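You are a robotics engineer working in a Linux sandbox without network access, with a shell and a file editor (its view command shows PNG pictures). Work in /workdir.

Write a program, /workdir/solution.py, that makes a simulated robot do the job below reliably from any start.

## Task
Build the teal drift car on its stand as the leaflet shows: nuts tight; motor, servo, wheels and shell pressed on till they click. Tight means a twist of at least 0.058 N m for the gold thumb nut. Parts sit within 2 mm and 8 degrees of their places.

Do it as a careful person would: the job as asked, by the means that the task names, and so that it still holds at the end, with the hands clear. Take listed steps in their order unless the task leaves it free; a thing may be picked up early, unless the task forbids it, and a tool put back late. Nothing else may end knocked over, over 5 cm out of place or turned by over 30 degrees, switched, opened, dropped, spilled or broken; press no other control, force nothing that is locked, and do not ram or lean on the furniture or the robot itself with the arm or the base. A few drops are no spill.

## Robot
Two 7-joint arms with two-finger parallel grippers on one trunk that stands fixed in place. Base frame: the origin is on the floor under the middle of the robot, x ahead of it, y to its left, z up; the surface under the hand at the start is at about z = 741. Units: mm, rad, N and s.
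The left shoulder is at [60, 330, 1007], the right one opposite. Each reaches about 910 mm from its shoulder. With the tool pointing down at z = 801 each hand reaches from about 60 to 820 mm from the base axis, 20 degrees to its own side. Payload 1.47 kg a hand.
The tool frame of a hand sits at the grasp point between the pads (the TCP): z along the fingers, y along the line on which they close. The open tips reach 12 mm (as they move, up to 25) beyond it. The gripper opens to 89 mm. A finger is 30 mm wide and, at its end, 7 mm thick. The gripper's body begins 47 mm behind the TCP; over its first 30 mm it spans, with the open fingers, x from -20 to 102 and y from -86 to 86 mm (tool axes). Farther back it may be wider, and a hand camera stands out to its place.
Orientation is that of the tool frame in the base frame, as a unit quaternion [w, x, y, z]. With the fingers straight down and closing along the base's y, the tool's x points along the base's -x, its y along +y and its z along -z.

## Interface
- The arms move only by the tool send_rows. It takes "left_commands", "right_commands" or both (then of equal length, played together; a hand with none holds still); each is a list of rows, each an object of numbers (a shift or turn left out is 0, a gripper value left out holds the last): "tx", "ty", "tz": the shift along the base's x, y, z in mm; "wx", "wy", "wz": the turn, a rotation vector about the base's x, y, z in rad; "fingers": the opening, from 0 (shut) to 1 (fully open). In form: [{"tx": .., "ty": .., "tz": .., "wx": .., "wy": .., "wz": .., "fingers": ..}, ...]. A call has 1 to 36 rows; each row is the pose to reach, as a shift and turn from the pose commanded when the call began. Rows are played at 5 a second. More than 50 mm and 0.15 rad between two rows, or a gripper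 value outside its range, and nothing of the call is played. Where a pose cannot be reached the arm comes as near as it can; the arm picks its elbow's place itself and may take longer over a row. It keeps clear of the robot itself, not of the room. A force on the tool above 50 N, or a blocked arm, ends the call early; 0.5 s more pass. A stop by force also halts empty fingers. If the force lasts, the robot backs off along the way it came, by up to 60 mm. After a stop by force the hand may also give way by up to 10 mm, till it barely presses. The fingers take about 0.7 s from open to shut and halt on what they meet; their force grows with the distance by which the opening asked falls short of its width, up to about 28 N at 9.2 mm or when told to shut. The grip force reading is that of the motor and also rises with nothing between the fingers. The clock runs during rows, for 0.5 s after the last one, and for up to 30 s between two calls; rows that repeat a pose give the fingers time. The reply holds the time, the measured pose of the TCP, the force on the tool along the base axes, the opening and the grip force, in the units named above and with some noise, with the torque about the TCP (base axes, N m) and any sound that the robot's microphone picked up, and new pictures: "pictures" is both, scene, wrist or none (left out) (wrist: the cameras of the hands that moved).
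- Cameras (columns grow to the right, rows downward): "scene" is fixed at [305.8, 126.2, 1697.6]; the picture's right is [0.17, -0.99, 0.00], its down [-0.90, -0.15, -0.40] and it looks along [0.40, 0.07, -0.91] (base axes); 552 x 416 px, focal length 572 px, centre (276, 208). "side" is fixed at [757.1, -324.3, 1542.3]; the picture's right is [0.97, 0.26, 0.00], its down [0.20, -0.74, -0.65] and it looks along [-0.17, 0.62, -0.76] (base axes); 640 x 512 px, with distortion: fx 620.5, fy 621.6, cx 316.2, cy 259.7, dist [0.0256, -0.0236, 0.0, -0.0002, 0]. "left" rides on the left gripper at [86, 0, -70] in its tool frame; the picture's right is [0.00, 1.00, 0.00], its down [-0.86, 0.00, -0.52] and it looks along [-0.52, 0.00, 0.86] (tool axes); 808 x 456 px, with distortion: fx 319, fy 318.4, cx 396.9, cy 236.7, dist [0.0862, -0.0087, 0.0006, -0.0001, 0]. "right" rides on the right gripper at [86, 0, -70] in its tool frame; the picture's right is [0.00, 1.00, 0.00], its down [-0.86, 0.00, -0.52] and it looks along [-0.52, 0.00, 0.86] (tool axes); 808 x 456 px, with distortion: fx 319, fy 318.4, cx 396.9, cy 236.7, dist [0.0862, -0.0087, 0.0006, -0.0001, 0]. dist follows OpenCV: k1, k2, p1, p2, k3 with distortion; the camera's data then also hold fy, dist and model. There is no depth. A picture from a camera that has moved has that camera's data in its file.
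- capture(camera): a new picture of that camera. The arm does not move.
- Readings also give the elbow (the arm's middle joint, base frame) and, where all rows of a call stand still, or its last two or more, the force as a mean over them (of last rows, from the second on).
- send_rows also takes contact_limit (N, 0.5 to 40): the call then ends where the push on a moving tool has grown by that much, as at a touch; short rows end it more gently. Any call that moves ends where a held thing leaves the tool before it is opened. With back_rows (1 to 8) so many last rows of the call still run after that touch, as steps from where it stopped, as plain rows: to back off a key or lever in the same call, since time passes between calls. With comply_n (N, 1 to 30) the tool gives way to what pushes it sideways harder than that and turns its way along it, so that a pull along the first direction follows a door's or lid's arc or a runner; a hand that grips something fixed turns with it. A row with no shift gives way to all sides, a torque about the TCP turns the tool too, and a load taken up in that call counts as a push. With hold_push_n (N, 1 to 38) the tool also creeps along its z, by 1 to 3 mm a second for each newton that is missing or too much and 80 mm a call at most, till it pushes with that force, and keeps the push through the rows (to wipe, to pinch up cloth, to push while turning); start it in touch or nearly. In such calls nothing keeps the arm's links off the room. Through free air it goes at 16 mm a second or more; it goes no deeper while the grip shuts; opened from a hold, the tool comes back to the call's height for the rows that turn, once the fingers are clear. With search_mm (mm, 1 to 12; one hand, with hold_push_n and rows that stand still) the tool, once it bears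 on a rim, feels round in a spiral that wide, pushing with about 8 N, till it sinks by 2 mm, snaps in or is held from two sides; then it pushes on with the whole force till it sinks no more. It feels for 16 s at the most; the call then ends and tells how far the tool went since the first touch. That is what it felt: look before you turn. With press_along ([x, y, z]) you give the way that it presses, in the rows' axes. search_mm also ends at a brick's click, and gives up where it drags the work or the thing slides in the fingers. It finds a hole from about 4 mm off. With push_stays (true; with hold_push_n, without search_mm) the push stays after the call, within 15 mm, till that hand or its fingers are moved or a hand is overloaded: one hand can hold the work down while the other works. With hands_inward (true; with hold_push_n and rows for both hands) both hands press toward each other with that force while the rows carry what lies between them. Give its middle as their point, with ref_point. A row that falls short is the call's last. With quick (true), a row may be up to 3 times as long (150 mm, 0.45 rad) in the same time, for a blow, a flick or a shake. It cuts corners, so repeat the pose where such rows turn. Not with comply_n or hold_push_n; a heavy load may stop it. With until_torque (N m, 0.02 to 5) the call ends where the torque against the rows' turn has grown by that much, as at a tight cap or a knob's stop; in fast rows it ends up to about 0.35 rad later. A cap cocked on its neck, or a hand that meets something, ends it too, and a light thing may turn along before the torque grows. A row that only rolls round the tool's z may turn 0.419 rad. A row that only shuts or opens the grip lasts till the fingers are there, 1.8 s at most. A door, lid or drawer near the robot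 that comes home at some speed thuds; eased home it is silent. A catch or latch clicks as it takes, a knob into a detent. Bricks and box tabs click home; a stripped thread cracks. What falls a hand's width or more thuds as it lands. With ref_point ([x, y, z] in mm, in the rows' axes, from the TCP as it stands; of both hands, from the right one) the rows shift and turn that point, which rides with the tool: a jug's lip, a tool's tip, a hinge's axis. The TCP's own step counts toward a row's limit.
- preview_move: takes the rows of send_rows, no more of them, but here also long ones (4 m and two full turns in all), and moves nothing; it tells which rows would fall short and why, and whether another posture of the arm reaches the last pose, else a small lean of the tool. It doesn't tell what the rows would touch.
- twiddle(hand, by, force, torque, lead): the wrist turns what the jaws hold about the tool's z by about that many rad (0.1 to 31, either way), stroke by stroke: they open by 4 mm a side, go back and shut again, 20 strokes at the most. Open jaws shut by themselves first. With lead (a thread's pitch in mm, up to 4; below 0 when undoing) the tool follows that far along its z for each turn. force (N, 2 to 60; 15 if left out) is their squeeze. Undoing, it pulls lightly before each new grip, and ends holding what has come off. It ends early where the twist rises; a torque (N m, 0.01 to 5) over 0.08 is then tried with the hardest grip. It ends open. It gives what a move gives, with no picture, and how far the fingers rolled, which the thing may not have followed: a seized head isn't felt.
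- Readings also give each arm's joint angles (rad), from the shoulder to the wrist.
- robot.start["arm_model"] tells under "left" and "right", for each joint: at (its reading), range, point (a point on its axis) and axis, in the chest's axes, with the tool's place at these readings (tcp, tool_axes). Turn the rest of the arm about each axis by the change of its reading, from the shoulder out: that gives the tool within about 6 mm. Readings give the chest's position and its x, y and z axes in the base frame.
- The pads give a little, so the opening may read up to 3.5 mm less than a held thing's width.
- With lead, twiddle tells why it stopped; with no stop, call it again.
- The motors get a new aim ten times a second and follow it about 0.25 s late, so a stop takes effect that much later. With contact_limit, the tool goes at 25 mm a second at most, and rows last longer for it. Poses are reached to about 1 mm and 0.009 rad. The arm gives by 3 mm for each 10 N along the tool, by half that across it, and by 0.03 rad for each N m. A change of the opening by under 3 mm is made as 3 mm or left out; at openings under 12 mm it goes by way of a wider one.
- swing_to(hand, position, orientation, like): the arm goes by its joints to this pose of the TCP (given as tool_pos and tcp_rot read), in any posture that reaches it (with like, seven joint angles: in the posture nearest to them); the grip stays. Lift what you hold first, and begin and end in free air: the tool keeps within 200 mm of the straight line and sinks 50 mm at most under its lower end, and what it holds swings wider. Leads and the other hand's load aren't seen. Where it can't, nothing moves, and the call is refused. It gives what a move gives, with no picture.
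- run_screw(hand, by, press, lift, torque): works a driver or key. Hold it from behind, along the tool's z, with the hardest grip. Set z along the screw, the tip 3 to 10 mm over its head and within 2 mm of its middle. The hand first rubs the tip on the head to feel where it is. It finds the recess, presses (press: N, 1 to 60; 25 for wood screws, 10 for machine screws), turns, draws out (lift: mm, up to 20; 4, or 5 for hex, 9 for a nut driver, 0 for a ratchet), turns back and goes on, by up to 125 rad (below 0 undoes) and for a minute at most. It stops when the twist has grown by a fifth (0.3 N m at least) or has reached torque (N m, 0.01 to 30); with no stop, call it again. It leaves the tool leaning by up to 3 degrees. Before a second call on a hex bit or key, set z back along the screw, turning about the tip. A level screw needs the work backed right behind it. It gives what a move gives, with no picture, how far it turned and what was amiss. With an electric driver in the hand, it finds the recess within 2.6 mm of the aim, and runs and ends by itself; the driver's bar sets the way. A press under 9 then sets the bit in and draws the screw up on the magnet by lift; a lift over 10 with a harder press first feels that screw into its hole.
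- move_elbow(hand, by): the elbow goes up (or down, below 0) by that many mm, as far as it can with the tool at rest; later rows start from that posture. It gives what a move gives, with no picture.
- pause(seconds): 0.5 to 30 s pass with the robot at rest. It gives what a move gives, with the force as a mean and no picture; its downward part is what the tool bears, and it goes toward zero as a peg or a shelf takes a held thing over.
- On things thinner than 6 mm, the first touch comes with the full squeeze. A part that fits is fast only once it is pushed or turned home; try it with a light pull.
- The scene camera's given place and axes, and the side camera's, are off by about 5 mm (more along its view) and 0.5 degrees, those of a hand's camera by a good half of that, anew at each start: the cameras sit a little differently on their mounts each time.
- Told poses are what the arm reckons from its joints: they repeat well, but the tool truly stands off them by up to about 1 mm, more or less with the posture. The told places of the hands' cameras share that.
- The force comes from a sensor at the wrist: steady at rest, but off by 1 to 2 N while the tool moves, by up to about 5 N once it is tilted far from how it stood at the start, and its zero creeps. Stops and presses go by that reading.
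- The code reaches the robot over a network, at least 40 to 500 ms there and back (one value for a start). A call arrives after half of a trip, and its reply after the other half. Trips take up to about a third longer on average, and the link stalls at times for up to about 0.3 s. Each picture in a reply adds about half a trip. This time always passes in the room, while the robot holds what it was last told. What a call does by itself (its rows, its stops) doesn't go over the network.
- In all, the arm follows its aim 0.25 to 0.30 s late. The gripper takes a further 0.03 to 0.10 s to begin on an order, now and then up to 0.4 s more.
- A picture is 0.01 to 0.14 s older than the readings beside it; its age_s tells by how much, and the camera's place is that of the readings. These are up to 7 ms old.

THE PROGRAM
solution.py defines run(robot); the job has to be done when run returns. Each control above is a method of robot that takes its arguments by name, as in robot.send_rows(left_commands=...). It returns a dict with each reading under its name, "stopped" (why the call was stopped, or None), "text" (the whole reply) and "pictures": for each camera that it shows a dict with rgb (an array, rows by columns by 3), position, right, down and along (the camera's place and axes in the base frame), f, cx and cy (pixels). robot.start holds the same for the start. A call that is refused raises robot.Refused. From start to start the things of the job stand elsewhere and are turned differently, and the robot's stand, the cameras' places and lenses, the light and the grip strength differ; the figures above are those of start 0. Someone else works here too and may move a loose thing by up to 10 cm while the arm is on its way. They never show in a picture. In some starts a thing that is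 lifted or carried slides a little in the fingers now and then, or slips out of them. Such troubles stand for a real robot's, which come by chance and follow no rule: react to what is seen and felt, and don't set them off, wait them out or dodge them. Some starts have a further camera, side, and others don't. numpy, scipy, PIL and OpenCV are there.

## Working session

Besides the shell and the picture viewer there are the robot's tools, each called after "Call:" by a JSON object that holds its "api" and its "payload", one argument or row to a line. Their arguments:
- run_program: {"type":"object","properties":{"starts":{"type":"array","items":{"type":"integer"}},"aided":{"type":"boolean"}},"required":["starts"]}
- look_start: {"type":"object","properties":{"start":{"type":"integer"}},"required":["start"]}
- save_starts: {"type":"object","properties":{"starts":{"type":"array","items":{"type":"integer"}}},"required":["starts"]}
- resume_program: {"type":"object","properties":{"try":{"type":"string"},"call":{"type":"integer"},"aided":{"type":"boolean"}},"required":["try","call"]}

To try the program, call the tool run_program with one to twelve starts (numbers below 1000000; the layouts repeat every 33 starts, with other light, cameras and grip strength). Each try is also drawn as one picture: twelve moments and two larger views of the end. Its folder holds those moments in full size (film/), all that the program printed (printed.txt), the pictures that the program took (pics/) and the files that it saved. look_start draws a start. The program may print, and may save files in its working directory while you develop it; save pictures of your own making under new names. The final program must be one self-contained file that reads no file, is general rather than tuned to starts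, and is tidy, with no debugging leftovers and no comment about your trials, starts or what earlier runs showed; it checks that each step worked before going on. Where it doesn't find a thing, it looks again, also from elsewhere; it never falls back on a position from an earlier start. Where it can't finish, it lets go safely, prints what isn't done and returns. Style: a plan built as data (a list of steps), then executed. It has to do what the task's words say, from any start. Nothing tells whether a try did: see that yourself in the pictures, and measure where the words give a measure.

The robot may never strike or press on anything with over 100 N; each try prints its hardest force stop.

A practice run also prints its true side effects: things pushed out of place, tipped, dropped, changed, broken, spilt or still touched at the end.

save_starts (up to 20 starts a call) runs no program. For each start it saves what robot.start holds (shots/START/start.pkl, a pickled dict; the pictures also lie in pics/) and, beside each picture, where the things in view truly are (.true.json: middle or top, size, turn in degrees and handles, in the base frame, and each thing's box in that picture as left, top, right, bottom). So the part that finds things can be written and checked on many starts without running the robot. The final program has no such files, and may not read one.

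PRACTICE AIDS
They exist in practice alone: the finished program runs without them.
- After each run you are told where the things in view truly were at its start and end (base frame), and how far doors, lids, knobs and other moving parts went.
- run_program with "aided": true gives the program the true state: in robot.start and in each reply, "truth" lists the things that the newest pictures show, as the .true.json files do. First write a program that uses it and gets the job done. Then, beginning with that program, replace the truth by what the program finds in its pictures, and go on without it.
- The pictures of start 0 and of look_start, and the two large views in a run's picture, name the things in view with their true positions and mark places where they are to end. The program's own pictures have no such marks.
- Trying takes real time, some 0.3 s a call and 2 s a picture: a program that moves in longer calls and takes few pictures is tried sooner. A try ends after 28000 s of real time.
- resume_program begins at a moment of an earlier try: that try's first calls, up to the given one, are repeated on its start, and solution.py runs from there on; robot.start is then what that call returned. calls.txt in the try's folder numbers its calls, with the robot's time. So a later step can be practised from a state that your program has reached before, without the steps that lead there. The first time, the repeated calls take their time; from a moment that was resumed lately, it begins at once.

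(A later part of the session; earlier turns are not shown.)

```bash
cd /workdir && cat src/g_find.py
```

```text
# ---------------------------------------------------------------- finding things

LEAST_EVIDENCE, GOOD_EVIDENCE, SURE_EVIDENCE = 0.2, 0.35, 0.42
MIRRORING = {'gold'}
TELLING = 5  # how much more a small piece of another colour counts: it tells which way round a part lies


def sampled(image, pixels):
    pixels = pixels.astype(np.float32)
    return cv2.remap(image, pixels[..., 0], pixels[..., 1], cv2.INTER_LINEAR)


def find_car(views, around, reach, step):
    """The chassis as a dark cross with two blue blocks on it, within reach of a place."""
    def grid(xs, ys, z):
        return [(x, y, z) for x in xs for y in ys]

    blocks = grid((-50, -41, 42, 50), (-6, 0, 6), 14.9)
    plate = grid((-68, -58, -32, -8, 12, 34, 62), (-10, 10), FLOOR) + grid((-8, 12), (-19, 19), FLOOR)
    beside = grid((-80, 80), (-10, 10), 0) + grid((-62, 66), (-25, 25), 0)
    places = np.array(grid(*[np.arange(-reach, reach, step)] * 2, 0)) + around
    scores = sum(sign * sampled(view.match(colour), view.project(places[:, None] + points)).mean(1) for view in views
                 for sign, colour, points in ((2, 'azure', blocks), (1, 'black', plate), (-1, 'black', beside)))
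    return fit_edges(views, CHASSIS.shape, pose(places[scores.argmax()]), (3, 3, 1, 0.5, 0.5, 3))


def fill(image, pixels, value):
    cv2.fillConvexPoly(image, cv2.convexHull(np.round(16 * pixels).astype(np.int32)), value, shift=4)


def outlines(view, shape, frame):
    """Each solid of a shape with its corners in the picture, the farthest first."""
    corners = apply(frame, shape.corners)
    stops = np.cumsum([solid.ends.size // 3 for solid in shape.solids])[:-1]
    parts = zip(shape.solids, np.split(corners, stops), np.split(view.project(corners), stops))
    return sorted(parts, key=lambda part: -np.linalg.norm(part[1].mean(0) - view.eye))


class Search:
    """Looks for one kind of part by its colours. What known things cover above that level, or in the same colour,
    counts for nothing."""

    def __init__(self, kind, views, screens, level):
        self.kind, self.views, self.screens, self.open = kind, views, screens, {}
        self.colours = sorted({solid.colour for solid in kind.shape.solids} & {*PAINTS, 'black'})
        for view in views:
            self.open[view] = np.ones(view.size[::-1], np.float32)
            for screen in view.screens + screens:
                for solid, corners, pixels in outlines(view, *screen):
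                    if corners[:, 2].max() > level or solid.colour == kind.colour:
                        fill(self.open[view], pixels, 0)

    def evidence(self, view, frame, reach=0):
        """For each shift of up to `reach` px: the pixels for the part less those against it, and how many show."""
        parts = outlines(view, self.kind.shape, frame)
        pixels = np.vstack([part[2] for part in parts])
        low, high = np.floor(pixels.min(0)).astype(int) - 4, np.ceil(pixels.max(0)).astype(int) + 5
        labels = np.zeros((high - low)[::-1], np.uint8)
        for solid, _, pixels in parts:
            fill(labels, pixels - low, 2 + self.colours.index(solid.colour) if solid.colour in self.colours else 1)
        for patch in self.kind.shape.patches:
            if patch.normal @ (apply(inv(frame), view.eye) - patch.outline[0]) > 0:
                fill(labels, view.project(apply(frame, patch.outline)) - low, 1)
        rim = (cv2.dilate(labels, np.ones((7, 7))) > 0) & (labels == 0)

        def crop(image):
            return cv2.warpAffine(image, np.c_[np.eye(2), reach - low], tuple(high - low + 2 * reach), flags=0)

        def summed(values, mask):
            return cv2.matchTemplate(shown * values, mask.astype(np.float32), cv2.TM_CCORR)

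        shown = crop(self.open[view])
        total = 0
        for k, colour in enumerate(self.colours):
            match = crop(view.match(colour))
            weight = 1 if colour in (self.kind.colour, 'black') else TELLING
            total += weight * summed(match if colour in MIRRORING else 1.5 * match - 0.5, labels == 2 + k)
        return total - summed(crop(view.match(self.kind.colour)), rim), summed(1, labels > 1)

    def score(self, frame):
        """The evidence of all views in square mm, and as a share of what should show."""
        middle, sums = apply(frame, self.kind.middle), np.zeros(2)
        for view in self.views:
            if (abs(view.project(middle) / view.size - 0.5) < 0.52).all():
                sums += np.ravel(self.evidence(view, frame)) / view.scale(middle) ** 2
        return sums[0], sums[0] / (sums[1] + 0.15 * self.kind.area)

    def blobs(self, level):
        """Patches of the part's colour, the largest first: their view and their middle on that level."""
        found = []
        for view in self.views:
            mask = cv2.morphologyEx((view.match(self.kind.colour) * self.open[view] > 0.5).astype(np.uint8),
                                    cv2.MORPH_OPEN, np.ones((2, 2)))
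            _, _, stats, centres = cv2.connectedComponentsWithStats(cv2.morphologyEx(mask, cv2.MORPH_CLOSE, np.ones((4, 4))))
            places = view.on_level(centres, level)
            shares = stats[:, 4] / view.scale(places) ** 2 / self.kind.area
            found += [(share, view, place) for share, place in zip(shares[1:], places[1:]) if 0.2 < share < 3]
        return [blob[1:] for blob in sorted(found, key=lambda blob: -min(blob[0], 1 / blob[0]))]

    def guesses(self, view, frames, count=4):
        """The likeliest of these poses in one view, each moved on its level to where it fits best."""
        found = []
        for frame in frames:
            middle = apply(frame, self.kind.middle)
            reach = int(0.35 * self.kind.size * view.scale(middle))
            _, best, _, at = cv2.minMaxLoc(self.evidence(view, frame, reach)[0])
            found.append((best, shifted(frame, view.on_level(view.project(middle) + at - reach, middle[2])[0] - middle)))
        return self.unlike([frame for _, frame in sorted(found, key=lambda guess: -guess[0])], count)

    def placed(self, place, turns, reach, views, floor):
        """The part in each of these turns, moved within reach of a place to where it fits the views best; best first."""
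        offsets = np.array(list(itertools.product(np.linspace(-reach, reach, 17), repeat=3)))
        shifts = [np.round(view.project(place + offsets) - view.project(place)).astype(int) for view in views]
        found = []
        for turn in turns:
            frame = pose(place - turn @ self.kind.middle, turn)
            total = -100 * np.maximum(floor - 1 - apply(frame, self.kind.shape.corners)[:, 2].min() - offsets[:, 2], 0)
            for view, shift in zip(views, shifts):
                far = abs(shift).max()
                total += self.evidence(view, frame, far)[0][shift[:, 1] + far, shift[:, 0] + far] / view.scale(place) ** 2
            found.append((total.max(), shifted(frame, offsets[total.argmax()])))
        return [frame for _, frame in sorted(found, key=lambda guess: -guess[0])]

    def unlike(self, frames, count):
        """The first of these poses that are turned differently from one another."""
        chosen = []
        for frame in frames:
            if len(chosen) < count and all(self.kind.apart(frame, other)[1] > 0.6 for other in chosen):
                chosen.append(frame)
        return chosen


def settle(room, kind, views, frame, screens, far, lying=True):
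    """Refines the pose of a thing on the table, up to about `far` mm; over the mat's edge it may lie aslant."""
    middle = apply(frame, kind.middle)
    level = lying and not -kind.size / 2 < room.mat_margin(middle) < 3
    spread = freedoms(frame, (far, far, 0.2, 0.3, 0.3, 3 * far) if level else (far, far, 1, 4, 4, 3 * far))
    reach = far * max(view.scale(middle) for view in views if view.shows(middle)[0] or view is views[-1])
    return fit_edges(views, kind.shape, frame, spread, screens, np.geomspace(max(reach, 2.5), 1.5, 4))[0]


def evidence(kind, views, frame, screens=()):
    """The share of a part's colours that shows where it would be in that pose."""
    return Search(kind, views, list(screens), apply(frame, kind.middle)[2]).score(frame)[1]


def spokes_side(views, frame, screens):
    """Above zero where the white spokes of a wheel are on the side that its z points to; the other face is dark."""
    rings, total = np.vstack([circle(0 * Z, radius, 2, 24) for radius in (2, 4, 6, 8)]), 0
    for view in views:
        facing = unit(apply(inv(frame), view.eye))[2]
        points = apply(frame, np.c_[rings, np.full(len(rings), 4.25 * np.sign(facing))])
        if abs(facing) > 0.2 and view.shows(points, screens).all():
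            total += facing * np.clip(sampled(view.hsv()[2], view.project(points)[None]).mean() - 0.31, -0.12, 0.12)
    return total


def pattern_side(kind, views, frame, screens):
    """The same for the fins or the print on top of a part whose bottom is plain."""
    half, total = np.ptp(kind.shape.corners, axis=0) / 2, 0
    x, y = np.meshgrid(np.arange(-0.75 * half[0], 0.75 * half[0], 0.3), np.linspace(-0.5, 0.5, 5) * half[1])
    for view, side in itertools.product(views, (1, -1)):
        face = np.stack([x, y, 0 * x + half[2] * (1 + side)], -1)
        facing, points = side * unit(apply(inv(frame), view.eye) - face.mean((0, 1)))[2], apply(frame, face)
        shown = view.shows(points.reshape(-1, 3), screens).reshape(x.shape)
        if facing > 0.25 and shown.mean() > 0.4:
            values = sampled(view.hsv()[2], view.project(points))
            contrast = abs(values - cv2.blur(values, (11, 1)))[shown].mean() / values[shown].mean()
            total += side * facing * np.clip(np.log(contrast / 0.022 + 1e-6), -1, 1)
    return total


def find_in_rack(room, rack, views):
    """The wheels that stand in a rack."""
    screens = room.screens(rack)
    frames = [rack.frame @ pose((x, 0, 16.45), X * np.pi / 2) for x in both(22.1)]
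    frames = [frame for frame in frames if evidence(WHEEL, views, frame, screens) > LEAST_EVIDENCE]
    sides = np.array([spokes_side(views, frame, screens) for frame in frames])
    return [Thing(WHEEL, frame @ (UPRIGHT if side + 0.3 * sides.sum() > 0 else OVER), list(views), rack)
            for frame, side in zip(frames, sides)]


def find_lying(room, kind, views, count):
    """Up to that many things of a kind that lie on the table the right way up, the surest first."""
    if count <= 0:
        return []
    screens, rests = room.screens(), [rest for rest in kind.rests if rest[2, 2] > 0.9 or rest is kind.rests[0]]
    level = room.level + kind.middle[2] - kind.shape.corners[:, 2].min() + max(rest[2, 3] for rest in rests)
    search, found = Search(kind, views, screens, level), []

    def known(place, things):
        return any(np.linalg.norm((place - thing.middle)[:2]) < 0.5 * kind.size for thing in things)

    for view, place in search.blobs(level):
        if not room.holds(place) or known(place, [thing for share, thing in found if share > GOOD_EVIDENCE]):
            continue
        place[2] = room.surface(place)
        options = []
        for rest in rests:
            yaws = np.arange(0, 360 / kind.spins if abs(rest[2, 2]) > 0.9 else 360, 15) * DEG
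            options += search.guesses(view, [laid(kind, rest, place, yaw) for yaw in yaws], 2)
        scored = sorted(((*search.score(frame), frame) for frame in options), key=lambda option: -option[0])
        if scored[0][1] > LEAST_EVIDENCE / 2:
            options = [settle(room, kind, views, frame, screens, 2.5) for _, _, frame in scored[:3]]
            frame = max(options, key=lambda frame: search.score(frame)[0] * (1 + 0.05 * (frame[2, 2] > 0.9)))
            found.append((search.score(frame)[1], Thing(kind, frame, list(views))))
    chosen = []
    for share, thing in sorted(found, key=lambda pair: -pair[0]):
        if share > GOOD_EVIDENCE and not known(thing.middle, chosen):
            chosen.append(thing)
    return chosen[:count]


def orientations(kind, step):
    """Turns, that many degrees apart, over all the ways in which a part can lie and that differ in outline."""
    tilts = np.arange(0, 181 if kind.spins == 1 or kind is NUT else 91, step) * DEG
    return [rot(Z * yaw) @ rot(X * tilt) @ rot(Z * spin * DEG) for tilt in tilts
            for yaw in np.linspace(0, 2 * np.pi, max(round(360 / step * np.sin(tilt)), 1), endpoint=False)
            for spin in np.arange(0, 360 / kind.spins, step)]


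def suspects(room, kind, views):
    """Places on the table or on the car where a lost part may lie, the likeliest first."""
    found, chosen = [], []
    for level in (room.level + 8, room.car[2, 3] + 8, room.car[2, 3] + 20):
        search, tried = Search(kind, views, room.screens(), level), []
        for _, place in search.blobs(level):
            there = room.holds(place) if level < room.car[2, 3] else (abs(place - room.car[:3, 3]) < (85, 40, 99)).all()
            seen = [view for view in views if view.shows(place)[0]]
            if there and len(tried) < 12 and all(np.linalg.norm(place - other) > 12 for other in tried):
                tried.append(place)
                frame = search.placed(place, orientations(kind, 45), 8, seen, room.surface(place))[0]
                found.append((search.score(frame)[1], apply(frame, kind.middle)))
    for share, place in sorted(found, key=lambda pair: -pair[0]):
        if share > LEAST_EVIDENCE / 2 and all(np.linalg.norm(place - other) > kind.size for other in chosen):
            chosen.append(place)
            note('   suspect', share, place)  # DEV
    return chosen


def find_fallen(room, kind, views, place):
    """The part that lies in any way near a place, from close views all round, and the evidence for it."""
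    screens = room.screens()
    search, options = Search(kind, views, screens, place[2] + 3), []
    nearby = [rot(0.2 * np.array(way)) for way in itertools.product((0, -1, 1), (0, -1, 1), (0, -1, 1)[:1 + 2 * (kind.spins < 3)])]
    for frame in search.unlike(search.placed(place, orientations(kind, 30), 12, views, room.level - 2), 5):
        frame = search.placed(apply(frame, kind.middle), [frame[:3, :3] @ turn for turn in nearby], 4, views, room.level - 2)[0]
        for start in [frame] + [kind.turned_over(frame)] * (kind is NUT):
            frame, edges = fit_edges(views, kind.shape, start, (1.5, 1.5, 1.5, 8, 8, 8), screens, (4, 3, 2, 1.5))
            options.append((search.score(frame)[0] * (1 + 0.3 * edges), frame))
    frame = max(options, key=lambda option: option[0])[1]
    if (spokes_side(views, frame, screens) if kind is WHEEL else
            pattern_side(kind, views, frame, screens) if kind in (CONTROLLER, BATTERY) else 0) < 0:
        frame = fit_edges(views, kind.shape, kind.turned_over(frame), (1, 1, 1, 4, 4, 4), screens, (3, 2, 1.5))[0]
    thing = Thing(kind, frame, list(views))
    flat = laid_flat(room, thing)
    distance, angle = kind.apart(frame, flat)
    if distance < 3 and angle < 12 * DEG:
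        flat = settle(room, kind, views, flat, screens, 1.5)
        thing.frame = flat if search.score(flat)[0] > 0.93 * search.score(frame)[0] else frame
    return thing, search.score(thing.frame)[1]
```

```bash
cd /workdir && sed -n 1,400p src/h_steps.py
```

```text
# ---------------------------------------------------------------- looking round

def sight(eye, target, right):
    """The tool's pose that puts its camera at the eye, looking at the target."""
    along = unit(np.subtract(target, eye))
    right = unit(right - along * (right @ along))
    return pose(eye, np.array([right, np.cross(along, right), along]).T) @ inv(CAMERA)


TABLE_SIGHTS = [sight((-130, 140, 215), (-155, 140, -55), -Y), sight((40, 130, 225), (40, 130, -55), -Y),
                sight((30, -130, 225), (30, -130, -55), -Y), sight((-130, -140, 215), (-155, -140, -55), -Y)]
CAR_SIGHTS = [sight((0, 75, 125), (0, 0, 0), X), sight((0, -75, 125), (0, 0, 0), -X)]
FURTHER_SIGHTS = [sight((-100, -250, 215), (-100, -280, -55), -Y), sight((-230, 0, 200), (-260, 0, -55), -Y),
                  sight((-170, 0, 130), (-60, 0, -55), -Y), sight((90, 220, 200), (170, 260, -55), -Y),
                  sight((110, 0, 190), (130, 0, -55), -Y), sight((40, -170, 200), (160, -240, -55), -Y)]
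RIGHT_SIGHTS = [sight((-120, -200, 150), (-120, -200, -55), -Y), sight((-60, -200, 120), (-60, -240, -55), X),
                sight((-60, -270, 120), (-60, -200, -55), -X)]
STOCK = {SHELL: 1, DECK: 1, RACK: 2, REST: 1, BATTERY: 1, BUMPER: 1, CONTROLLER: 1, SERVO: 1, MOTOR: 1, NUT: 2, WHEEL: 4}


class Scout:
    """Moves the arms through the room, and keeps the room up to date from what they see."""

    def __init__(self, robot):
        self.robot, self.room, self.fallen = robot, None, set()
        self.arms = self.left, self.right = Arm(robot, 'left'), Arm(robot, 'right')

    def travel(self, arm, goal, joints, attempts=3):
        """Swings an arm to a pose; with a load, a short way at a time. Without a way, it tries from higher up."""
        try:
            for frame, posture in route(arm, self.room, goal, joints):
                places = arm.model.forward(np.linspace(arm.joints, posture, 9))[0][:, :3, 3]
                pieces = int(np.linalg.norm(np.diff(places, axis=0), axis=1).sum() // 70) + 1 if arm.load else 1
                postures = np.linspace(arm.joints, posture, pieces + 1)[1:]
                for piece in zip([*arm.model.forward(postures)[0][:-1], frame], postures):
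                    arm.swing(*piece)
        except NoWay as trouble:
            note('  NOWAY', trouble, arm.joints, joints)  # DEV
            if attempts == 1:
                raise
            self.rise(arm)
            self.travel(arm, goal, joints, attempts - 1)

    def stops(self, arm, tools):
        """Those of the poses in which the arm can be, each with its posture."""
        costs, postures = arm_costs(arm, self.room, np.array(tools), np.array(tools))
        return [(tool, posture) for tool, posture, cost in zip(tools, postures, costs) if np.isfinite(cost)]

    def park(self, arm):
        place = (330, -540, 1020) if arm is self.right else (400, self.room.car[1, 3] + 150, 1000)
        if np.linalg.norm(arm.tool[:3, 3] - place) > 10:
            for stop in self.stops(arm, [pose(place, FINGERS_DOWN)]):
                self.travel(arm, *stop)

    def rise(self, arm):
        if arm.tool[2, 3] < self.room.car[2, 3] + 70:
            arm.move(shifted(arm.tool, 30 * Z), speed=40, contact_limit=8)

    def pictures(self, arm, stops):
        """A picture from each of the stops that the arm gets to."""
        views = []
        if stops and not arm.load and arm.opening < WIDEST:
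            arm.grip(WIDEST)
        for stop in stops:
            with suppress(NoWay):
                self.travel(arm, *stop)
                views.append(arm.look())
        return views

    def look_from(self, arm, sights):
        """Pictures from sights that are given from the car."""
        return self.pictures(arm, self.stops(arm, [shifted(tool, self.room.car[:3, 3]) for tool in sights])) if sights else []

    def calibrate(self, arm, sights):
        views = self.look_from(arm, sights)
        arm.mount, level, count = calibrate(views, self.room.level)
        if count < 200:
            raise Trouble('the grid of the mat does not show')
        for view in views:
            view.frame = view.told @ arm.mount
        arm.calibrated = True
        note('calibrated', arm.hand, step_between(np.eye(4), arm.mount), level, count, len(views))  # DEV
        return views, level

    def make_ready(self, arm):
        """Takes the other arm out of the way, and gets to know this one's camera."""
        self.park(self.left if arm is self.right else self.right)
        if not arm.calibrated:
            self.calibrate(arm, RIGHT_SIGHTS)

    def look_round(self, place, size):
        """Pictures of a place from close by and from all round, by the arm that is better placed for it."""
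        plans = {arm: viewpoints(arm, self.room, place, size) for arm in self.arms}
        arm = min(plans, key=lambda arm: plans[arm][0] + 10 * (arm is self.right))
        self.make_ready(arm)
        views = self.pictures(arm, plans[arm][1])
        for view in views: keep(view, 'round', place=place)  # DEV
        self.park(self.right)
        return views

    def find_stand(self):
        """Finds the chassis, first roughly from the fixed camera, then from close by."""
        if self.room:
            self.park(self.left)
        scene = View(self.robot.capture(camera='scene')['pictures']['scene'])
        car, _ = find_car([scene], (660, 150, TABLE_LEVEL + Room.STAND_HEIGHT), 180, 3)
        self.room = Room(pose((*car[:2, 3], TABLE_LEVEL + Room.STAND_HEIGHT)))
        self.park(self.right)
        views, level = self.calibrate(self.left, TABLE_SIGHTS + CAR_SIGHTS)
        car, _ = find_car(views, (*car[:2, 3], level + Room.STAND_HEIGHT), 45, 1)
        car, share = max((fit_edges(views[-2:], CHASSIS.shape, shifted(car, (x, y, 0)), (1, 1, 1, 0.5, 0.5, 1),
                                    reaches=(4, 3, 2, 1.5, 1.2)) for x in (-2.5, 0, 2.5) for y in (-5, -2.5, 0, 2.5, 5)),
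                         key=lambda fit: fit[1])
        note('car', fmt(car), share)  # DEV
        if share < 0.5:
            raise Trouble('the chassis is not found')
        self.room.car, self.room.level = car, level
        self.take_stock(views)

    def take_stock(self, views=None):
        """Finds all that is not yet on the car. Where something is missing, it looks again from elsewhere."""
        room, examined = self.room, []
        views = views or self.look_from(self.left, TABLE_SIGHTS + CAR_SIGHTS)
        for sights in ([], FURTHER_SIGHTS):
            views += self.look_from(self.left, sights)
            room.things = [thing for thing in room.things if thing.seat or thing is self.left.load]
            for kind, count in STOCK.items():
                for thing in find_lying(room, kind, views, count - room.count(kind)):
                    room.things.append(thing)
                    if kind is RACK:
                        room.things += find_in_rack(room, thing, views)
                    elif kind is DECK and thing.frame[2, 3] > room.level + 6:
                        thing.support = Thing(REST, shifted(thing.frame, -DECK.rests[1][:3, 3]), list(views))
                        room.things.append(thing.support)
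                    elif kind is WHEEL:
                        self.fallen.add(WHEEL)
            for kind in STOCK:
                if kind in self.fallen or (sights and kind.grips and room.count(kind) < STOCK[kind]):
                    self.find_strays(kind, views, examined)
            note_stock(self, views)  # DEV
            if all(room.count(kind) >= count for kind, count in STOCK.items() if kind.grips):
                return

    def find_strays(self, kind, views, examined):
        """Looks from all round at the parts of a kind that may lie anyhow, then at places where a missing one may be.

        `examined` keeps the places looked at with their pictures, for the next call.
        """
        room = self.room

        def examine(place):
            near = next((near for at, near in examined if np.linalg.norm(at - place) < 10), None)
            if near is None:
                near = self.look_round(place, kind.size)
                examined.append((place, near))
            found = find_fallen(room, kind, near, place) if near else (None, 0)
            note('  examined', kind.name, place, found[0] and fmt(found[0].frame), found[1])  # DEV
            return found

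        for thing in room.loose(kind):
            room.things.remove(thing)
            found, share = examine(thing.middle)
            if share > SURE_EVIDENCE:
                stays = thing.support and evidence(kind, found.views, thing.frame, room.screens()) > 0.85 * share
                room.things.append(thing if stays else found)
            elif not found and kind is not WHEEL:
                room.things.append(thing)
        for place in suspects(room, kind, views)[:4] if room.count(kind) < STOCK[kind] else ():
            if room.count(kind) < STOCK[kind]:
                found, share = examine(place)
                room.things += [found] if share > SURE_EVIDENCE else []

    def shows(self, thing, view):
        note('  shows', evidence(thing.kind, [view], thing.frame, self.room.screens(thing, thing.support)))  # DEV
        return evidence(thing.kind, [view], thing.frame, self.room.screens(thing, thing.support)) > LEAST_EVIDENCE / 2

    def confirm(self, thing, view):
        """Checks from close by that a thing lies where it was seen, and which way round."""
        room, kind, support = self.room, thing.kind, thing.support
        screens = room.screens(thing, support)
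        if not self.shows(thing, view):
            raise Trouble(f'the {kind.name} is not where it was')
        views = thing.views = thing.views + [view]
        if kind is WHEEL and support:
            before = support.frame
            support.frame = settle(room, RACK, support.views + [view], before, room.screens(support), 2)
            for wheel in room.things:
                if wheel.support is support:
                    wheel.frame = support.frame @ inv(before) @ wheel.frame
        else:
            about = pose(thing.middle)
            starts = [thing.frame] + [about @ pose(turn=Z * np.pi) @ inv(about) @ thing.frame] * (kind.spins == 1 and kind not in self.fallen)
            options = [settle(room, kind, views, frame, screens, 2.5) for frame in starts]
            note('  options', [round(evidence(kind, [view], frame, screens), 2) for frame in options])  # DEV
            thing.frame = max(options, key=lambda frame: evidence(kind, [view], frame, screens))
            if support:
                support.frame = shifted(thing.frame, -DECK.rests[1][:3, 3])
        if kind is WHEEL and spokes_side(views, thing.frame, screens) < -0.03:
            thing.frame = thing.frame @ OVER

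    def refit_car(self, *views):
        """The chassis as it shows in these views; it has some play on its stand."""
        load = self.left.load
        screens = [(thing.kind.shape, thing.frame) for thing in self.room.things if thing.seat]
        screens += [(load.kind.shape, views[0].tool @ load.held)] if load else []
        car, share = fit_edges(views, CHASSIS.shape, self.room.car, (0.5, 0.5, 0.3, 0.2, 0.2, 0.7), screens, (4, 3, 2, 1.5))
        note('  car', step_between(self.room.car, car), share)  # DEV
        return car if share > 0.4 else self.room.car


# ---------------------------------------------------------------- handling parts

IN_HAND, SLID = (0.25, 0.5, 2, 0.5, 1, 0.8), (0.3, 0.5, 2, 0.5, 6, 0.8)
PROBES = [(0, 0), (1.2, 0), (-1.2, 0), (0, 1.2), (0, -1.2), (2.4, 0), (-2.4, 0),
          (1.4, 1.4), (-1.4, -1.4), (1.4, -1.4), (-1.4, 1.4), (0, 0)]


def squared(held, grip):
    """The pose that a thing takes between the pads: in their middle, its faces flat on them."""
    across, middle = held[:3, grip.axis], grip.face.mean(0)
    turn = rot(np.cross(across, Y * np.sign(across[1]))) @ held[:3, :3]
    return pose(apply(held, middle) * [1, 0, 1] - turn @ middle, turn)


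def fit_in_hand(view, kind, held):
    """The pose of a held thing: about as it was gripped or, where that shows clearly, slid down between the pads."""
    down, fits = view.tool[:3, :3] @ (view.tool[2, :3] * [-1, 0, -1]), []
    for slide, spread in itertools.product((0, 2.5, 5, 7.5), (IN_HAND, SLID)):
        frame, share = fit_edges([view], kind.shape, shifted(view.tool @ held, slide * down), freedoms(held, spread))
        fits.append((share / 4 + evidence(kind, [view], frame) - 0.08 * (slide > 0) - 0.14 * (spread is SLID), frame))
    return max(fits, key=lambda fit: fit[0])[1]


class Handler(Scout):
    """Takes parts, lays them down and brings them to their seats."""

    def refit_load(self, arm):
        """Looks how the load sits in the fingers now."""
        thing, view = arm.load, arm.look()
        frame = thing.frame = fit_in_hand(view, thing.kind, thing.held)
        note('  held', (inv(view.tool) @ frame)[:3, 3] - thing.held[:3, 3], rotvec(inv(view.tool) @ frame @ inv(thing.held)) * 100, evidence(thing.kind, [view], frame), arm.width)  # DEV
        keep(view, 'held', kind=thing.kind.name, at=frame, before=view.tool @ thing.held, width=arm.width)  # DEV
        return view, inv(view.tool) @ frame

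    def take(self, stance):
        """Takes a thing where it lies. Returns False where a close look calls for another stance."""
        arm, thing, grip, room = stance.arm, stance.thing, stance.grip, self.room
        note_take(self, stance)  # DEV
        arm.grip(stance.opening)
        self.travel(arm, stance.path[-1], stance.joints)
        thing.frame = stance.frame
        self.confirm(thing, arm.look())
        note('  hover', step_between(stance.frame, thing.frame))  # DEV
        keep(thing.views[-1], 'hover', kind=thing.kind.name, at=thing.frame)  # DEV
        path = thing.frame @ inv(stance.frame) @ stance.path
        clear = hand_costs(room.obstacles(thing), hand_spans(grip.width, stance.opening), path[None], 0)
        if gap(thing.frame, stance.frame)[1] > 0.2 or not np.isfinite(clear[0]):
            return False
        arm.tare()
        if not arm.move(path[2], path[1], contact_limit=5):
            raise Trouble('the hand met something')
        spread = freedoms(thing.frame, (1, 1, 0.1, 0.1, 0.1, 2))
        view, before = arm.look(), thing.frame
        thing.frame, share = fit_edges([view], thing.kind.shape, thing.frame, spread, room.screens(thing), (3, 2, 1.5))
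        note('  near', step_between(before, thing.frame), share)  # DEV
        keep(view, 'near', kind=thing.kind.name, at=thing.frame)  # DEV
        if not self.shows(thing, view):
            raise Trouble(f'the {thing.kind.name} is not where it was')
        path = thing.frame @ inv(stance.frame) @ stance.path
        arm.tare()
        arm.move(shifted(path[0], -Z * bool(room.pinch(thing))), speed=20, contact_limit=4)
        reached = gap(arm.tool, path[0])[0] < 2
        note('  down', step_between(path[0], arm.tool), arm.force, arm.stopped and 'stop')  # DEV
        if reached:
            arm.grip(grip.width - 10)
        if not reached or not -5 < arm.width - grip.width < 3:
            note('  width', arm.width)  # DEV
            room.missed.append(path[0])
            arm.grip(stance.opening)
            arm.move(*path[1:])
            raise Mishap(f'the fingers missed the {thing.kind.name}')
        thing.held, thing.grip = squared(inv(arm.tool) @ thing.frame, grip), grip
        thing.support, thing.views, arm.load, room.missed = None, [], thing, []
        arm.move(*path[1:], speed=60)
        return True

    def let_go(self, arm, spare):
        thing, arm.load = arm.load, None
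        arm.grip(max(arm.width, thing.grip.width) + spare)
        thing.held = None

    def lay(self, stance):
        """Lays the load down, by touch."""
        arm, thing = stance.arm, stance.arm.load
        self.travel(arm, stance.path[-1], stance.joints)
        _, held = self.refit_load(arm)
        goal = stance.frame @ inv(held)
        arm.tare()
        if arm.move(shifted(goal, 8 * Z), contact_limit=5):
            arm.tare()
            arm.move(shifted(goal, -2 * Z), speed=12, contact_limit=2.5)
        note('  laid', step_between(goal, arm.tool), arm.force, arm.stopped and 'stop')  # DEV
        path = goal @ inv(stance.path[0]) @ stance.path[1:]
        if arm.tool[2, 3] > goal[2, 3] + 4:
            arm.move(*path)
            raise Trouble('something lies where the part was to be laid')
        thing.frame = shifted(stance.frame, (arm.tool - goal)[:3, 3] * [1, 1, 0])
        self.let_go(arm, 8)
        arm.move(*path, speed=60)
        if stance.settles:
            self.fallen.add(thing.kind)
            self.park(self.right)
            self.take_stock()

    def put_down(self, arm):
        """Lays the load on the table, whichever way up the grasp allows."""
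        thing = arm.load
        lays = [stance for rest in thing.kind.rests if not rest[2, 3] and abs(rest[2, thing.grip.axis]) < 0.5
                for stance in lay_stances(arm, self.room, thing, rest, thing.grip, inv(thing.held)[None], np.zeros(1),
                                          self.left.model.shoulder)]
        if not lays:
            raise Trouble(f'there is no place to lay the {thing.kind.name}')
        self.lay(min(lays, key=lambda stance: stance.cost))

    def relocate(self, take, lay):
        self.make_ready(take.arm)
        if self.take(take):
            self.lay(lay)
        self.park(self.right)

    def shove(self, stance):
        """Pushes a thing aside, gently, with the shut fingers."""
        arm, path = stance.arm, stance.path
        note(' shove', arm.hand, fmt(path[3]), path[0][:3, 3], stance.cost)  # DEV
        self.make_ready(arm)
        arm.grip(0)
        self.travel(arm, path[-1], stance.joints)
        arm.look()
        arm.tare()
        arm.move(path[4], path[3], speed=15, contact_limit=2)
        short = max(arm.tool[2, 3] - path[3][2, 3], 0)
        if short < 3:
            arm.move(shifted(path[0], short * Z), speed=20, contact_limit=4)
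        note('  shoved', arm.tool[:3, 3], arm.force, arm.stopped and 'stop')  # DEV
        arm.move(*path[3:])

    def fetch(self, seat):
        """Gets a part for the seat into the left hand. One that lies awkwardly is first laid somewhere better."""
        room, moved = self.room, False
        for _ in range(6):
            things = room.loose(seat.kind)
            if not things:
                raise Trouble(f'no {seat.kind.name} is in sight')
            if len(room.missed) > 2:
                break
            takes = direct_takes(self.left, room, things, seat)
            moves = None
            if not takes or (takes[0].cost > 4.3 and not moved):
                options = (relocation(self.arms, room, thing, rest, thorough) for thorough in (False, True)[:2 - bool(takes)] for thing in things
                           for rest in thing.better_rests() + [thing.rest()] * (not moved))
                moves = next(filter(None, options), None)
            if moves and not (takes and takes[0].cost < moves[0].cost + 1.5):
                note(' relocating to', fmt(moves[1].frame), moves[1].cost, takes[0].cost if takes else None)  # DEV
                self.relocate(*moves)
                moved = True
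            elif not takes:
                break
            elif self.take(takes[0]):
                return
        room.missed = []
        options = sorted((stance for thing in things for stance in shoves(self.arms, room, thing)), key=lambda stance: stance.cost)
        if options:
            self.shove(next((stance for stance in options[:8] if frees(self.arms, room, stance)), options[0]))
        raise Mishap(f'the {seat.kind.name} cannot be taken where it lies')

    def feel(self, seat, goal, out):
        """Moves the load in along the way out till it bears. Returns how far out it still is."""
        arm = self.left

        def depth():
            return (arm.tool - goal)[:3, 3] @ out

        arm.tare()
        if not arm.move(shifted(goal, out * (seat.short or -1)), speed=8, contact_limit=3):
            for _ in range(4):
                if depth() < seat.short + 0.5 or arm.force @ out > 0.7 * seat.push:
                    break
                arm.lean(-out * seat.push, goal)
        note('  felt', (arm.tool - goal)[:3, 3], arm.force, arm.sounds)  # DEV
        return depth()

    def insert(self, seat):
        """Brings the load over its seat by sight and into it by feel. Returns the seat's pose and the tool's there."""
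        arm, thing, room = self.left, self.left.load, self.room
        options = seat_stances(arm, room, thing, seat, inv(thing.held)[None], np.zeros(1), thing.grip.width, least=-1)
        if not options:
            self.put_down(arm)
            raise Trouble(f'the {thing.kind.name} sits badly in the fingers')
```

```bash
cd /workdir && sed -n 400,640p src/h_steps.py; cat dev2.py off.py dv.py
```

```text
            raise Trouble(f'the {thing.kind.name} sits badly in the fingers')
        stance, way, out = options[0], seat.way(room.car), room.car[:3, :3] @ seat.out
        place = inv(room.car) @ shifted(stance.frame, -out * seat.short)
        self.travel(arm, stance.path[-1], stance.joints)
        for _ in range(2):
            view, held = self.refit_load(arm)
            frame = self.refit_car(view) @ place
            goal = frame @ inv(held)
            arm.move(shifted(goal, way[1]), speed=40)
        thing.held = held
        checkpoint(self, 'over')  # DEV
        doubt = unit(np.cross(out, np.cross(view.eye - frame[:3, 3], out)))
        depths, arm.sounds = [], []
        for along, across in PROBES:
            aim = shifted(goal, along * doubt + across * np.cross(out, doubt))
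            if depths:
                arm.move(shifted(arm.tool, out * (seat.entry + 1.5 - depths[-1])), shifted(aim, way[1]), speed=25)
            depths.append(self.feel(seat, aim, out))
            if min(depths) > seat.entry + 3.5:
                break
            if depths[-1] < seat.caught or depths[-1] < np.median(depths) - 1.6 or arm.clicked:
                return room.car @ place, aim
        arm.move(shifted(arm.tool, out * (seat.entry + 2.5 - depths[-1])), stance.path[-1], speed=40)
        raise Trouble(f'the {thing.kind.name} does not find its seat')

    def inspect(self, thing, proud=0, leeway=1):
        """Checks that a part sits in its seat, or that much above it. One view tells nothing along its line of
        sight; where it leaves doubt, more are taken."""
        kind, room, views = thing.kind, self.room, [self.left.look()]
        for sights in ([], CAR_SIGHTS):
            views += self.look_from(self.left, sights)
            change = self.refit_car(*views) @ inv(room.car)
            frame = change @ thing.frame @ pose(Z * proud)
            screens = [(shape, change @ at) for shape, at in room.screens(thing)]
            found, share = fit_edges(views, kind.shape, frame, (2, 2, 1.5, 5, 5, 5), screens, (7, 5, 3, 2, 1.5))
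            off, ray = apply(found, kind.middle) - apply(frame, kind.middle), unit(views[0].eye - frame[:3, 3])
            distance, angle = np.linalg.norm(off if sights else np.cross(off, ray)), kind.apart(frame, found)[1]
            shown = evidence(kind, views, found, screens)
            note('  inspect', off, round(distance, 2), round(angle / DEG, 1), share, shown)  # DEV
            keep(views[-1], 'inspect', kind=kind.name, at=found, before=frame)  # DEV
            if shown > LEAST_EVIDENCE and distance / leeway < (2.5 if sights else 1.5) and angle / leeway < (8 if sights else 6) * DEG:
                return
        thing.frame, thing.seat = found, None
        raise Mishap(f'the {kind.name} does not sit right')


# ---------------------------------------------------------------- making parts fast

MOST_PUSH = 32
TWIST = 0.085
THREAD = 0.7
MOST_TURN = 70


class Builder(Handler):
    """Carries out steps."""

    def push_till_click(self, seat, square):
        """Pushes harder and harder till it clicks, then eases off. Returns whether the part stays in.
        A push from the side also holds the car down in its cradle."""
        arm, way = self.left, -unit(self.room.car[:3, :3] @ seat.out + 0.2 * Z)
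        for push in range(8, MOST_PUSH + 1, 4):
            if arm.clicked:
                break
            arm.lean(way * push, square)
            note('  push', push, (arm.tool - square)[:3, 3], arm.force, arm.torque, arm.sounds)  # DEV
        for _ in range(2):
            arm.lean(0 * way, square)
            note('  eased', (arm.tool - square)[:3, 3], arm.force, arm.sounds)  # DEV
        return arm.clicked

    def push_home(self, step, goal):
        """Clicks a part home while the fingers hold it."""
        if not self.push_till_click(step.seat, goal):
            self.left.move(*[shifted(goal, by) for by in step.seat.way(self.room.car)], speed=25)
            raise Trouble(f'the {step.seat.kind.name} does not click')

    def press_home(self, step, thing):
        """Clicks a part home with the shut fingers."""
        arm = self.left
        if arm.clicked:
            return
        options = press_stances(arm, self.room, thing, step.point)
        if not options:
            raise Trouble(f'the {thing.kind.name} cannot be pressed')
        path = options[0].path
        arm.grip(0)
        self.travel(arm, path[-1], options[0].joints)
        path = self.refit_car(arm.look()) @ inv(self.room.car) @ path
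        arm.move(path[1])
        arm.tare()
        arm.move(shifted(path[0], -thing.frame[:3, 2]), speed=8, contact_limit=3)
        note('  touch', (arm.tool - path[0])[:3, 3], arm.force, arm.stopped and 'stop')  # DEV
        clicked = self.push_till_click(step.seat, arm.tool)
        arm.move(*path[1:], speed=40)
        if not clicked:
            self.inspect(thing, step.proud, step.leeway)
            raise Trouble(f'the {thing.kind.name} does not click')

    def screw_down(self, step, thing):
        """Turns a nut, stroke by stroke within the room that the fingers have, till it twice bears the twist."""
        arm, room = self.left, self.room
        options = screw_stances(arm, room, thing, step.seat)
        if not options:
            raise Trouble('the nut cannot be turned')
        stance, low, high = options[0]
        arm.grip(stance.opening)
        self.travel(arm, stance.path[-1], stance.joints)
        goal = self.refit_car(arm.look()) @ inv(room.car) @ stance.path[0]
        note('  rolls', low, high, fmt(stance.grasp))  # DEV
        checkpoint(self, 'screw')  # DEV
        arm.tare()
        if not arm.move(goal, speed=25, contact_limit=5):
            raise Trouble('the hand met something')
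        borne = 0
        for _ in range(int(MOST_TURN / max(high - low, 0.3))):
            arm.follow(arm.line(arm.aim, goal @ pose(turn=Z * low), 100, 0.4))
            borne = borne + 1 if arm.twiddle(high - low, TWIST, THREAD) else 0
            note('  stroke', (arm.tool - goal)[:3, 3], self.robot.last['text'].split('fingers rolled')[-1].replace('\n', ' '), arm.sounds)  # DEV
            if borne == 2:
                break
        arm.move(shifted(arm.aim, 35 * Z), speed=40)
        if borne < 2:
            raise Trouble('the nut does not come tight')
        self.inspect(thing)

    def put_on(self, step):
        """Fetches a part, sets it on its seat and lets go of it."""
        arm, seat = self.left, step.seat
        if not arm.load:
            self.fetch(seat)
        thing = arm.load
        frame, goal = self.insert(seat)
        if step.held:
            step.held(self, step, goal)
        else:
            arm.lean(0 * Z, goal)
        self.let_go(arm, 5)
        thing.seat, thing.frame = seat, frame
        arm.move(shifted(arm.aim, 20 * seat.out), shifted(arm.aim, 20 * seat.out * [1, 1, 0] + 35 * Z), speed=40)
        self.inspect(thing, step.proud, step.leeway)
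        return thing

    def seated(self, step):
        """The part that is on the step's seat, if any; one that was given up for lost may turn out to sit there."""
        room, seat = self.room, step.seat
        for thing, share in itertools.product(() if step.held else room.loose(seat.kind), (0, 0.5, 1)):
            distance, angle = seat.kind.apart(thing.frame, room.car @ seat.frame @ pose(share * step.proud * Z))
            if distance < 1.9 * step.leeway and angle < 7 * DEG * step.leeway:
                thing.seat, thing.frame = seat, room.car @ seat.frame
        return next((thing for thing in room.things if thing.seat is seat), None)

    def recover(self):
        """Gets the hands clear after some trouble, and finds out where everything is now."""
        for arm in self.arms:
            self.rise(arm)
        if self.right.load:
            self.put_down(self.right)
        self.park(self.right)
        if not self.left.load:
            self.take_stock()

    def carry_out(self, step, attempts=8):
        self.left.sounds = []
        for attempt in range(attempts):
            try:
                if not self.room or not self.room.things:
                    self.find_stand()
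                elif attempt:
                    self.recover()
                if attempt and attempt % 2 == 0 and self.left.load:
                    self.put_down(self.left)
                thing = self.seated(step) or self.put_on(step)
                if step.after:
                    step.after(self, step, thing)
                return True
            except Trouble as trouble:
                print(f'{step.text}: {trouble}')
                if isinstance(trouble, Mishap):
                    self.fallen.add(step.seat.kind)
                note('TROUBLE', trouble)  # DEV
        return False

    def withdraw(self, attempts=3):
        """Lays down what is still held and takes the hands clear."""
        for arm, _ in itertools.product(self.arms, range(attempts)):
            try:
                self.rise(arm)
                if arm.load:
                    self.put_down(arm)
                self.park(arm)
            except Trouble as trouble:
                print(f'withdrawing: {trouble}')


# ---------------------------------------------------------------- the plan

@dataclass
class Step:
    """A step of the leaflet: where its part goes, and what makes it fast while `held` or `after` letting go.
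    Till then it stands `proud` of its seat; `point` is where to press it, `leeway` how loosely it may sit."""
    text: str
    seat: Seat
    held: object = None
    after: object = None
    proud: float = 0
    point: tuple = (0, 0, 0)
    leeway: float = 1


def across_car(x):
    return pose((x, 0, FLOOR), -Z * np.pi / 2)


PLAN = [
    Step('press the motor in', Seat(MOTOR, across_car(62.47), 3.5, 2.7), after=Builder.press_home, proud=1.4, point=(0, 0, 15.85)),
    Step('press the servo in', Seat(SERVO, across_car(-32.07), 3.5, 2.7), after=Builder.press_home, proud=1.4, point=(2, 0, 14.27)),
    Step('set the speed controller in', Seat(CONTROLLER, across_car(12.9), 3.5, 2)),
    Step('set the battery in', Seat(BATTERY, across_car(-5.6), 3.5, 2)),
    Step('set the bumper on its pins', Seat(BUMPER, across_car(-67.55), 11, 5, push=6)),
    Step('set the top deck on its studs', Seat(DECK, pose((np.mean(STUDS), 0, SHOULDER)), 10, 7.3, short=6, grips=2,
                                               pitches=range(-35, 36, 5), offsets=range(-8, 9, 2), push=3)),
    *[Step(f'tighten the {end} nut', Seat(NUT, pose((x, 0, 15.2)), 8.2, 6.2, push=3),
           after=Builder.screw_down, proud=4.1) for end, x in zip(('front', 'rear'), STUDS)],
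    *[Step(f'press the {end} {side} wheel on',
           Seat(WHEEL, pose((x, s * 26, AXLE_Z), -s * X * np.pi / 2), 6, 3.4, out=s * Y, pitches=range(-130, 131, 10),
                offsets=(0, -4, 4, -8, 8, -12, 12), push=7),
           after=Builder.press_home, proud=1, point=(0, 0, 4.25), leeway=2)
      for side, s in (('right', 1), ('left', -1)) for end, x in zip(('front', 'rear'), AXLES)],
    Step('press the shell on', Seat(SHELL, pose((-2.1, 0, 4)), 14, 6, offsets=(0, -8, 8)), held=Builder.push_home, leeway=2)]


def run(robot):
    builder, left_to_do = Builder(robot), list(PLAN)
    while left_to_do and builder.carry_out(left_to_do[0]):
        left_to_do.pop(0)
    builder.withdraw()
    for step in left_to_do:
        print(f'not done: {step.text}')


def note(*words):
    text = ' '.join(f'{w:.2f}' if isinstance(w, (float, np.floating)) else str(w) for w in words)
    spy = getattr(note, 'spy', None)
    if spy is None: return
    with open('notes.txt', 'a') as f: f.write(f'[{spy.count} {spy.time:.0f}s] {text}\n')


def note_stock(job, views):
    for v in views: keep(v, 'survey', level=job.room.level, car=job.room.car, width=job.left.width)
    note('stock', ' '.join(f'{t.kind.name[:5]}({t.middle[0]:.0f},{t.middle[1]:.0f},{t.middle[2]:.0f}{"" if t.frame[2,2]>.9 or t.support else " TIPPED"})' for t in job.room.things if not t.seat and (not job.fallen or t.kind in job.fallen)), 'MISSING', [k.name for k, n in STOCK.items() if job.room.count(k) < n])


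def note_take(job, st):
    g = st.grasp; loc = (st.grip.face.mean(0) - g[:3, 3]) @ g[:3, :3]
    note(f' take {st.thing.kind.name} {st.arm.hand} at {st.thing.middle} cost {st.cost:.1f} axis {st.grip.axis} off {-loc[0]:.0f} depth {tip_depth(st.grip.width)-loc[2]:.1f} tilt {np.degrees(np.arccos(min(1,-st.path[0][2,2]))):.0f} open +{st.opening-st.grip.width:.0f}')


def all_kinds(): return {k.name: k for k in list(globals().values()) if isinstance(k, Kind)}


def checkpoint(job, tag):
    spy = job.robot; th = job.room.things
    st = dict(car=job.room.car, level=job.room.level, fallen=[k.name for k in job.fallen], step=getattr(spy, 'step', 0), model=spy.start['arm_model'], count=spy.count,
              things=[dict(kind=t.kind.name, frame=t.frame, held=t.held, support=th.index(t.support) if t.support in th else None, grip=next((k for k, g in enumerate(t.kind.grips) if g is t.grip), None),
                           seat=next((k for k, s in enumerate(PLAN) if s.seat is t.seat), None)) for t in th],
              arms={a.hand: dict(mount=a.mount, calibrated=a.calibrated, bias=a.bias, aim=a.aim, opening=a.opening, zero=a.zero, sounds=list(a.sounds), load=th.index(a.load) if a.load else None) for a in job.arms})
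    pickle.dump(st, open(f'state_{spy.count:04d}_{tag}.pkl', 'wb'))


def restore(robot, path):
    st = pickle.load(open(path, 'rb'))
    robot.start = dict(robot.start, arm_model=st['model']); robot.count = st['count']
    robot.start['chest position'] = [0, 0, 1007]
    job = Builder(robot); kinds = all_kinds()
    job.room = Room(st['car']); job.room.level = st['level']; job.fallen = {kinds[n] for n in st['fallen']}
    th = job.room.things = [Thing(kinds[d['kind']], d['frame'], held=d['held'], grip=None if d['grip'] is None else kinds[d['kind']].grips[d['grip']], seat=None if d['seat'] is None else PLAN[d['seat']].seat) for d in st['things']]
    for t, d in zip(th, st['things']): t.support = None if d['support'] is None else th[d['support']]
    for a in job.arms:
        d = st['arms'][a.hand]
        for k, v in d.items(): setattr(a, k, v)
        a.load = None if d['load'] is None else th[d['load']]
        a.note(robot.start)
    return job, st['step']


real_run, real_carry = run, Builder.carry_out


real_route = route


def route(arm, room, goal, joints):
    try:
        return real_route(arm, room, goal, joints)
    except Trouble:
        checkpoint(route.job, 'route'); pickle.dump((arm.hand, goal, joints), open(f'goal_{route.job.robot.count:04d}.pkl', 'wb'))
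        raise


def dev_carry(self, step, *a, **k):
    self.robot.step = next(k for k, s in enumerate(PLAN) if s is step)
    note('==', step.text); route.job = self
    if self.room: checkpoint(self, f'step{self.robot.step}')
    return real_carry(self, step, *a, **k)


Builder.carry_out = dev_carry


def run(robot):
    robot = note.spy = Spy(robot); t0 = time.time()
    try:
        globals().get('experiment', real_run)(robot)
    except Exception:
        traceback.print_exc(file=sys.stdout); note(traceback.format_exc())
    note('END cpu', time.process_time(), 'wall', time.time() - t0, 'MB', __import__('resource').getrusage(0).ru_maxrss // 1024)
    robot.save()
exec(open('dv.py').read())
for _f in ('dev0.py','dev1.py'): exec(open(_f).read())
exec(open('dev2.py').read().split('real_run, real_carry')[0])
def offline(path):
    d=os.path.dirname(path); n=int(os.path.basename(path).split('_')[1]); L=log(d)
    s=int(d.split('start')[-1])
    first=pickle.load(open(sorted(_g.glob(d+'/state_*'))[0],'rb'))
    off=0 if not os.path.exists(d+'/offset') else int(open(d+'/offset').read())
    last=next(r[2] for r in L[:n-off][::-1] if 'left_tool_pos' in r[2])
    class R: start=last; Refused=KeyError
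    return restore(R(),path)
import json
from PIL import Image
def picviews(d,cam='left'):
    V=[]
    for f in sorted(_g.glob(d+f'/pics/*_{cam}.json')):
        j=json.load(open(f)); j['rgb']=np.array(Image.open(f[:-5]+'.png')); v=View(j); v.tool=v.told@inv(CAMERA); v.file=f; V.append(v)
    return V
def fingered(v,w=88.8):
    v.screens=[(Shape([block(*span,'black') for span in hand_spans(w,w)[:10]],spacing=50),v.tool)]; return v
exec(open('L.py').read())
KINDS={k.name:k for k in list(globals().values()) if isinstance(k,Kind)}
def rdir(run): return _g.glob(f'/workdir/runs/{run:03d}_*')[0] if isinstance(run,int) else run
def loadv(f):
    d=pickle.load(open(f,'rb')); v=View.__new__(View); v.__dict__.update(d); v.size=np.array(v.rgb.shape[1::-1]); v.cache={}; v.screens=[]; v.file=f; return v
def kept(run): return [loadv(f) for f in sorted(_g.glob(rdir(run)+'/view*.pkl'))]
def over(v,items,sc=3,pad=14,g=0.7,around=None,dots=True):
    L=[]
    for sh,T in items:
        idx,o=sh.seen_edges(apply(inv(T),v.eye)); P=apply(T,sh.points[idx]); m=v.shows(P); L.append((v.project(P)[m],o[m]))
    px=L[0][0] if around is None else v.project(around)
    if len(px)==0: return np.zeros((10,10,3),np.uint8)
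    lo=np.maximum(px.min(0)-pad,0).astype(int); hi=np.minimum(px.max(0)+pad,v.size).astype(int)
    im=cv2.resize(gam(v.rgb[lo[1]:hi[1],lo[0]:hi[0],::-1],g),None,fx=sc,fy=sc,interpolation=cv2.INTER_CUBIC)
    for k,(px,oo) in enumerate(L if dots else []):
        for p,o in zip(px,oo): cv2.circle(im,tuple((((p-lo+.5)*sc-.5)*16).astype(int)),10,((0,255,0) if o else (0,255,255)) if k==0 else (255,0,255),-1,cv2.LINE_AA,4)
    return im
def sheet(V,cols=4,sc=3,pad=14,out='v/m.png',car=False,dots=True):
    mont([over(v,[(KINDS[v.kind].shape,v.at)]+([(CHASSIS.shape,v.car)] if car and hasattr(v,'car') else []),sc,pad,dots=dots) for v in V],cols,out,labels=[v.file[-7:-4]+' '+v.tag for v in V])
def log(run): return pickle.load(open(rdir(run)+'/log.pkl','rb'))
```

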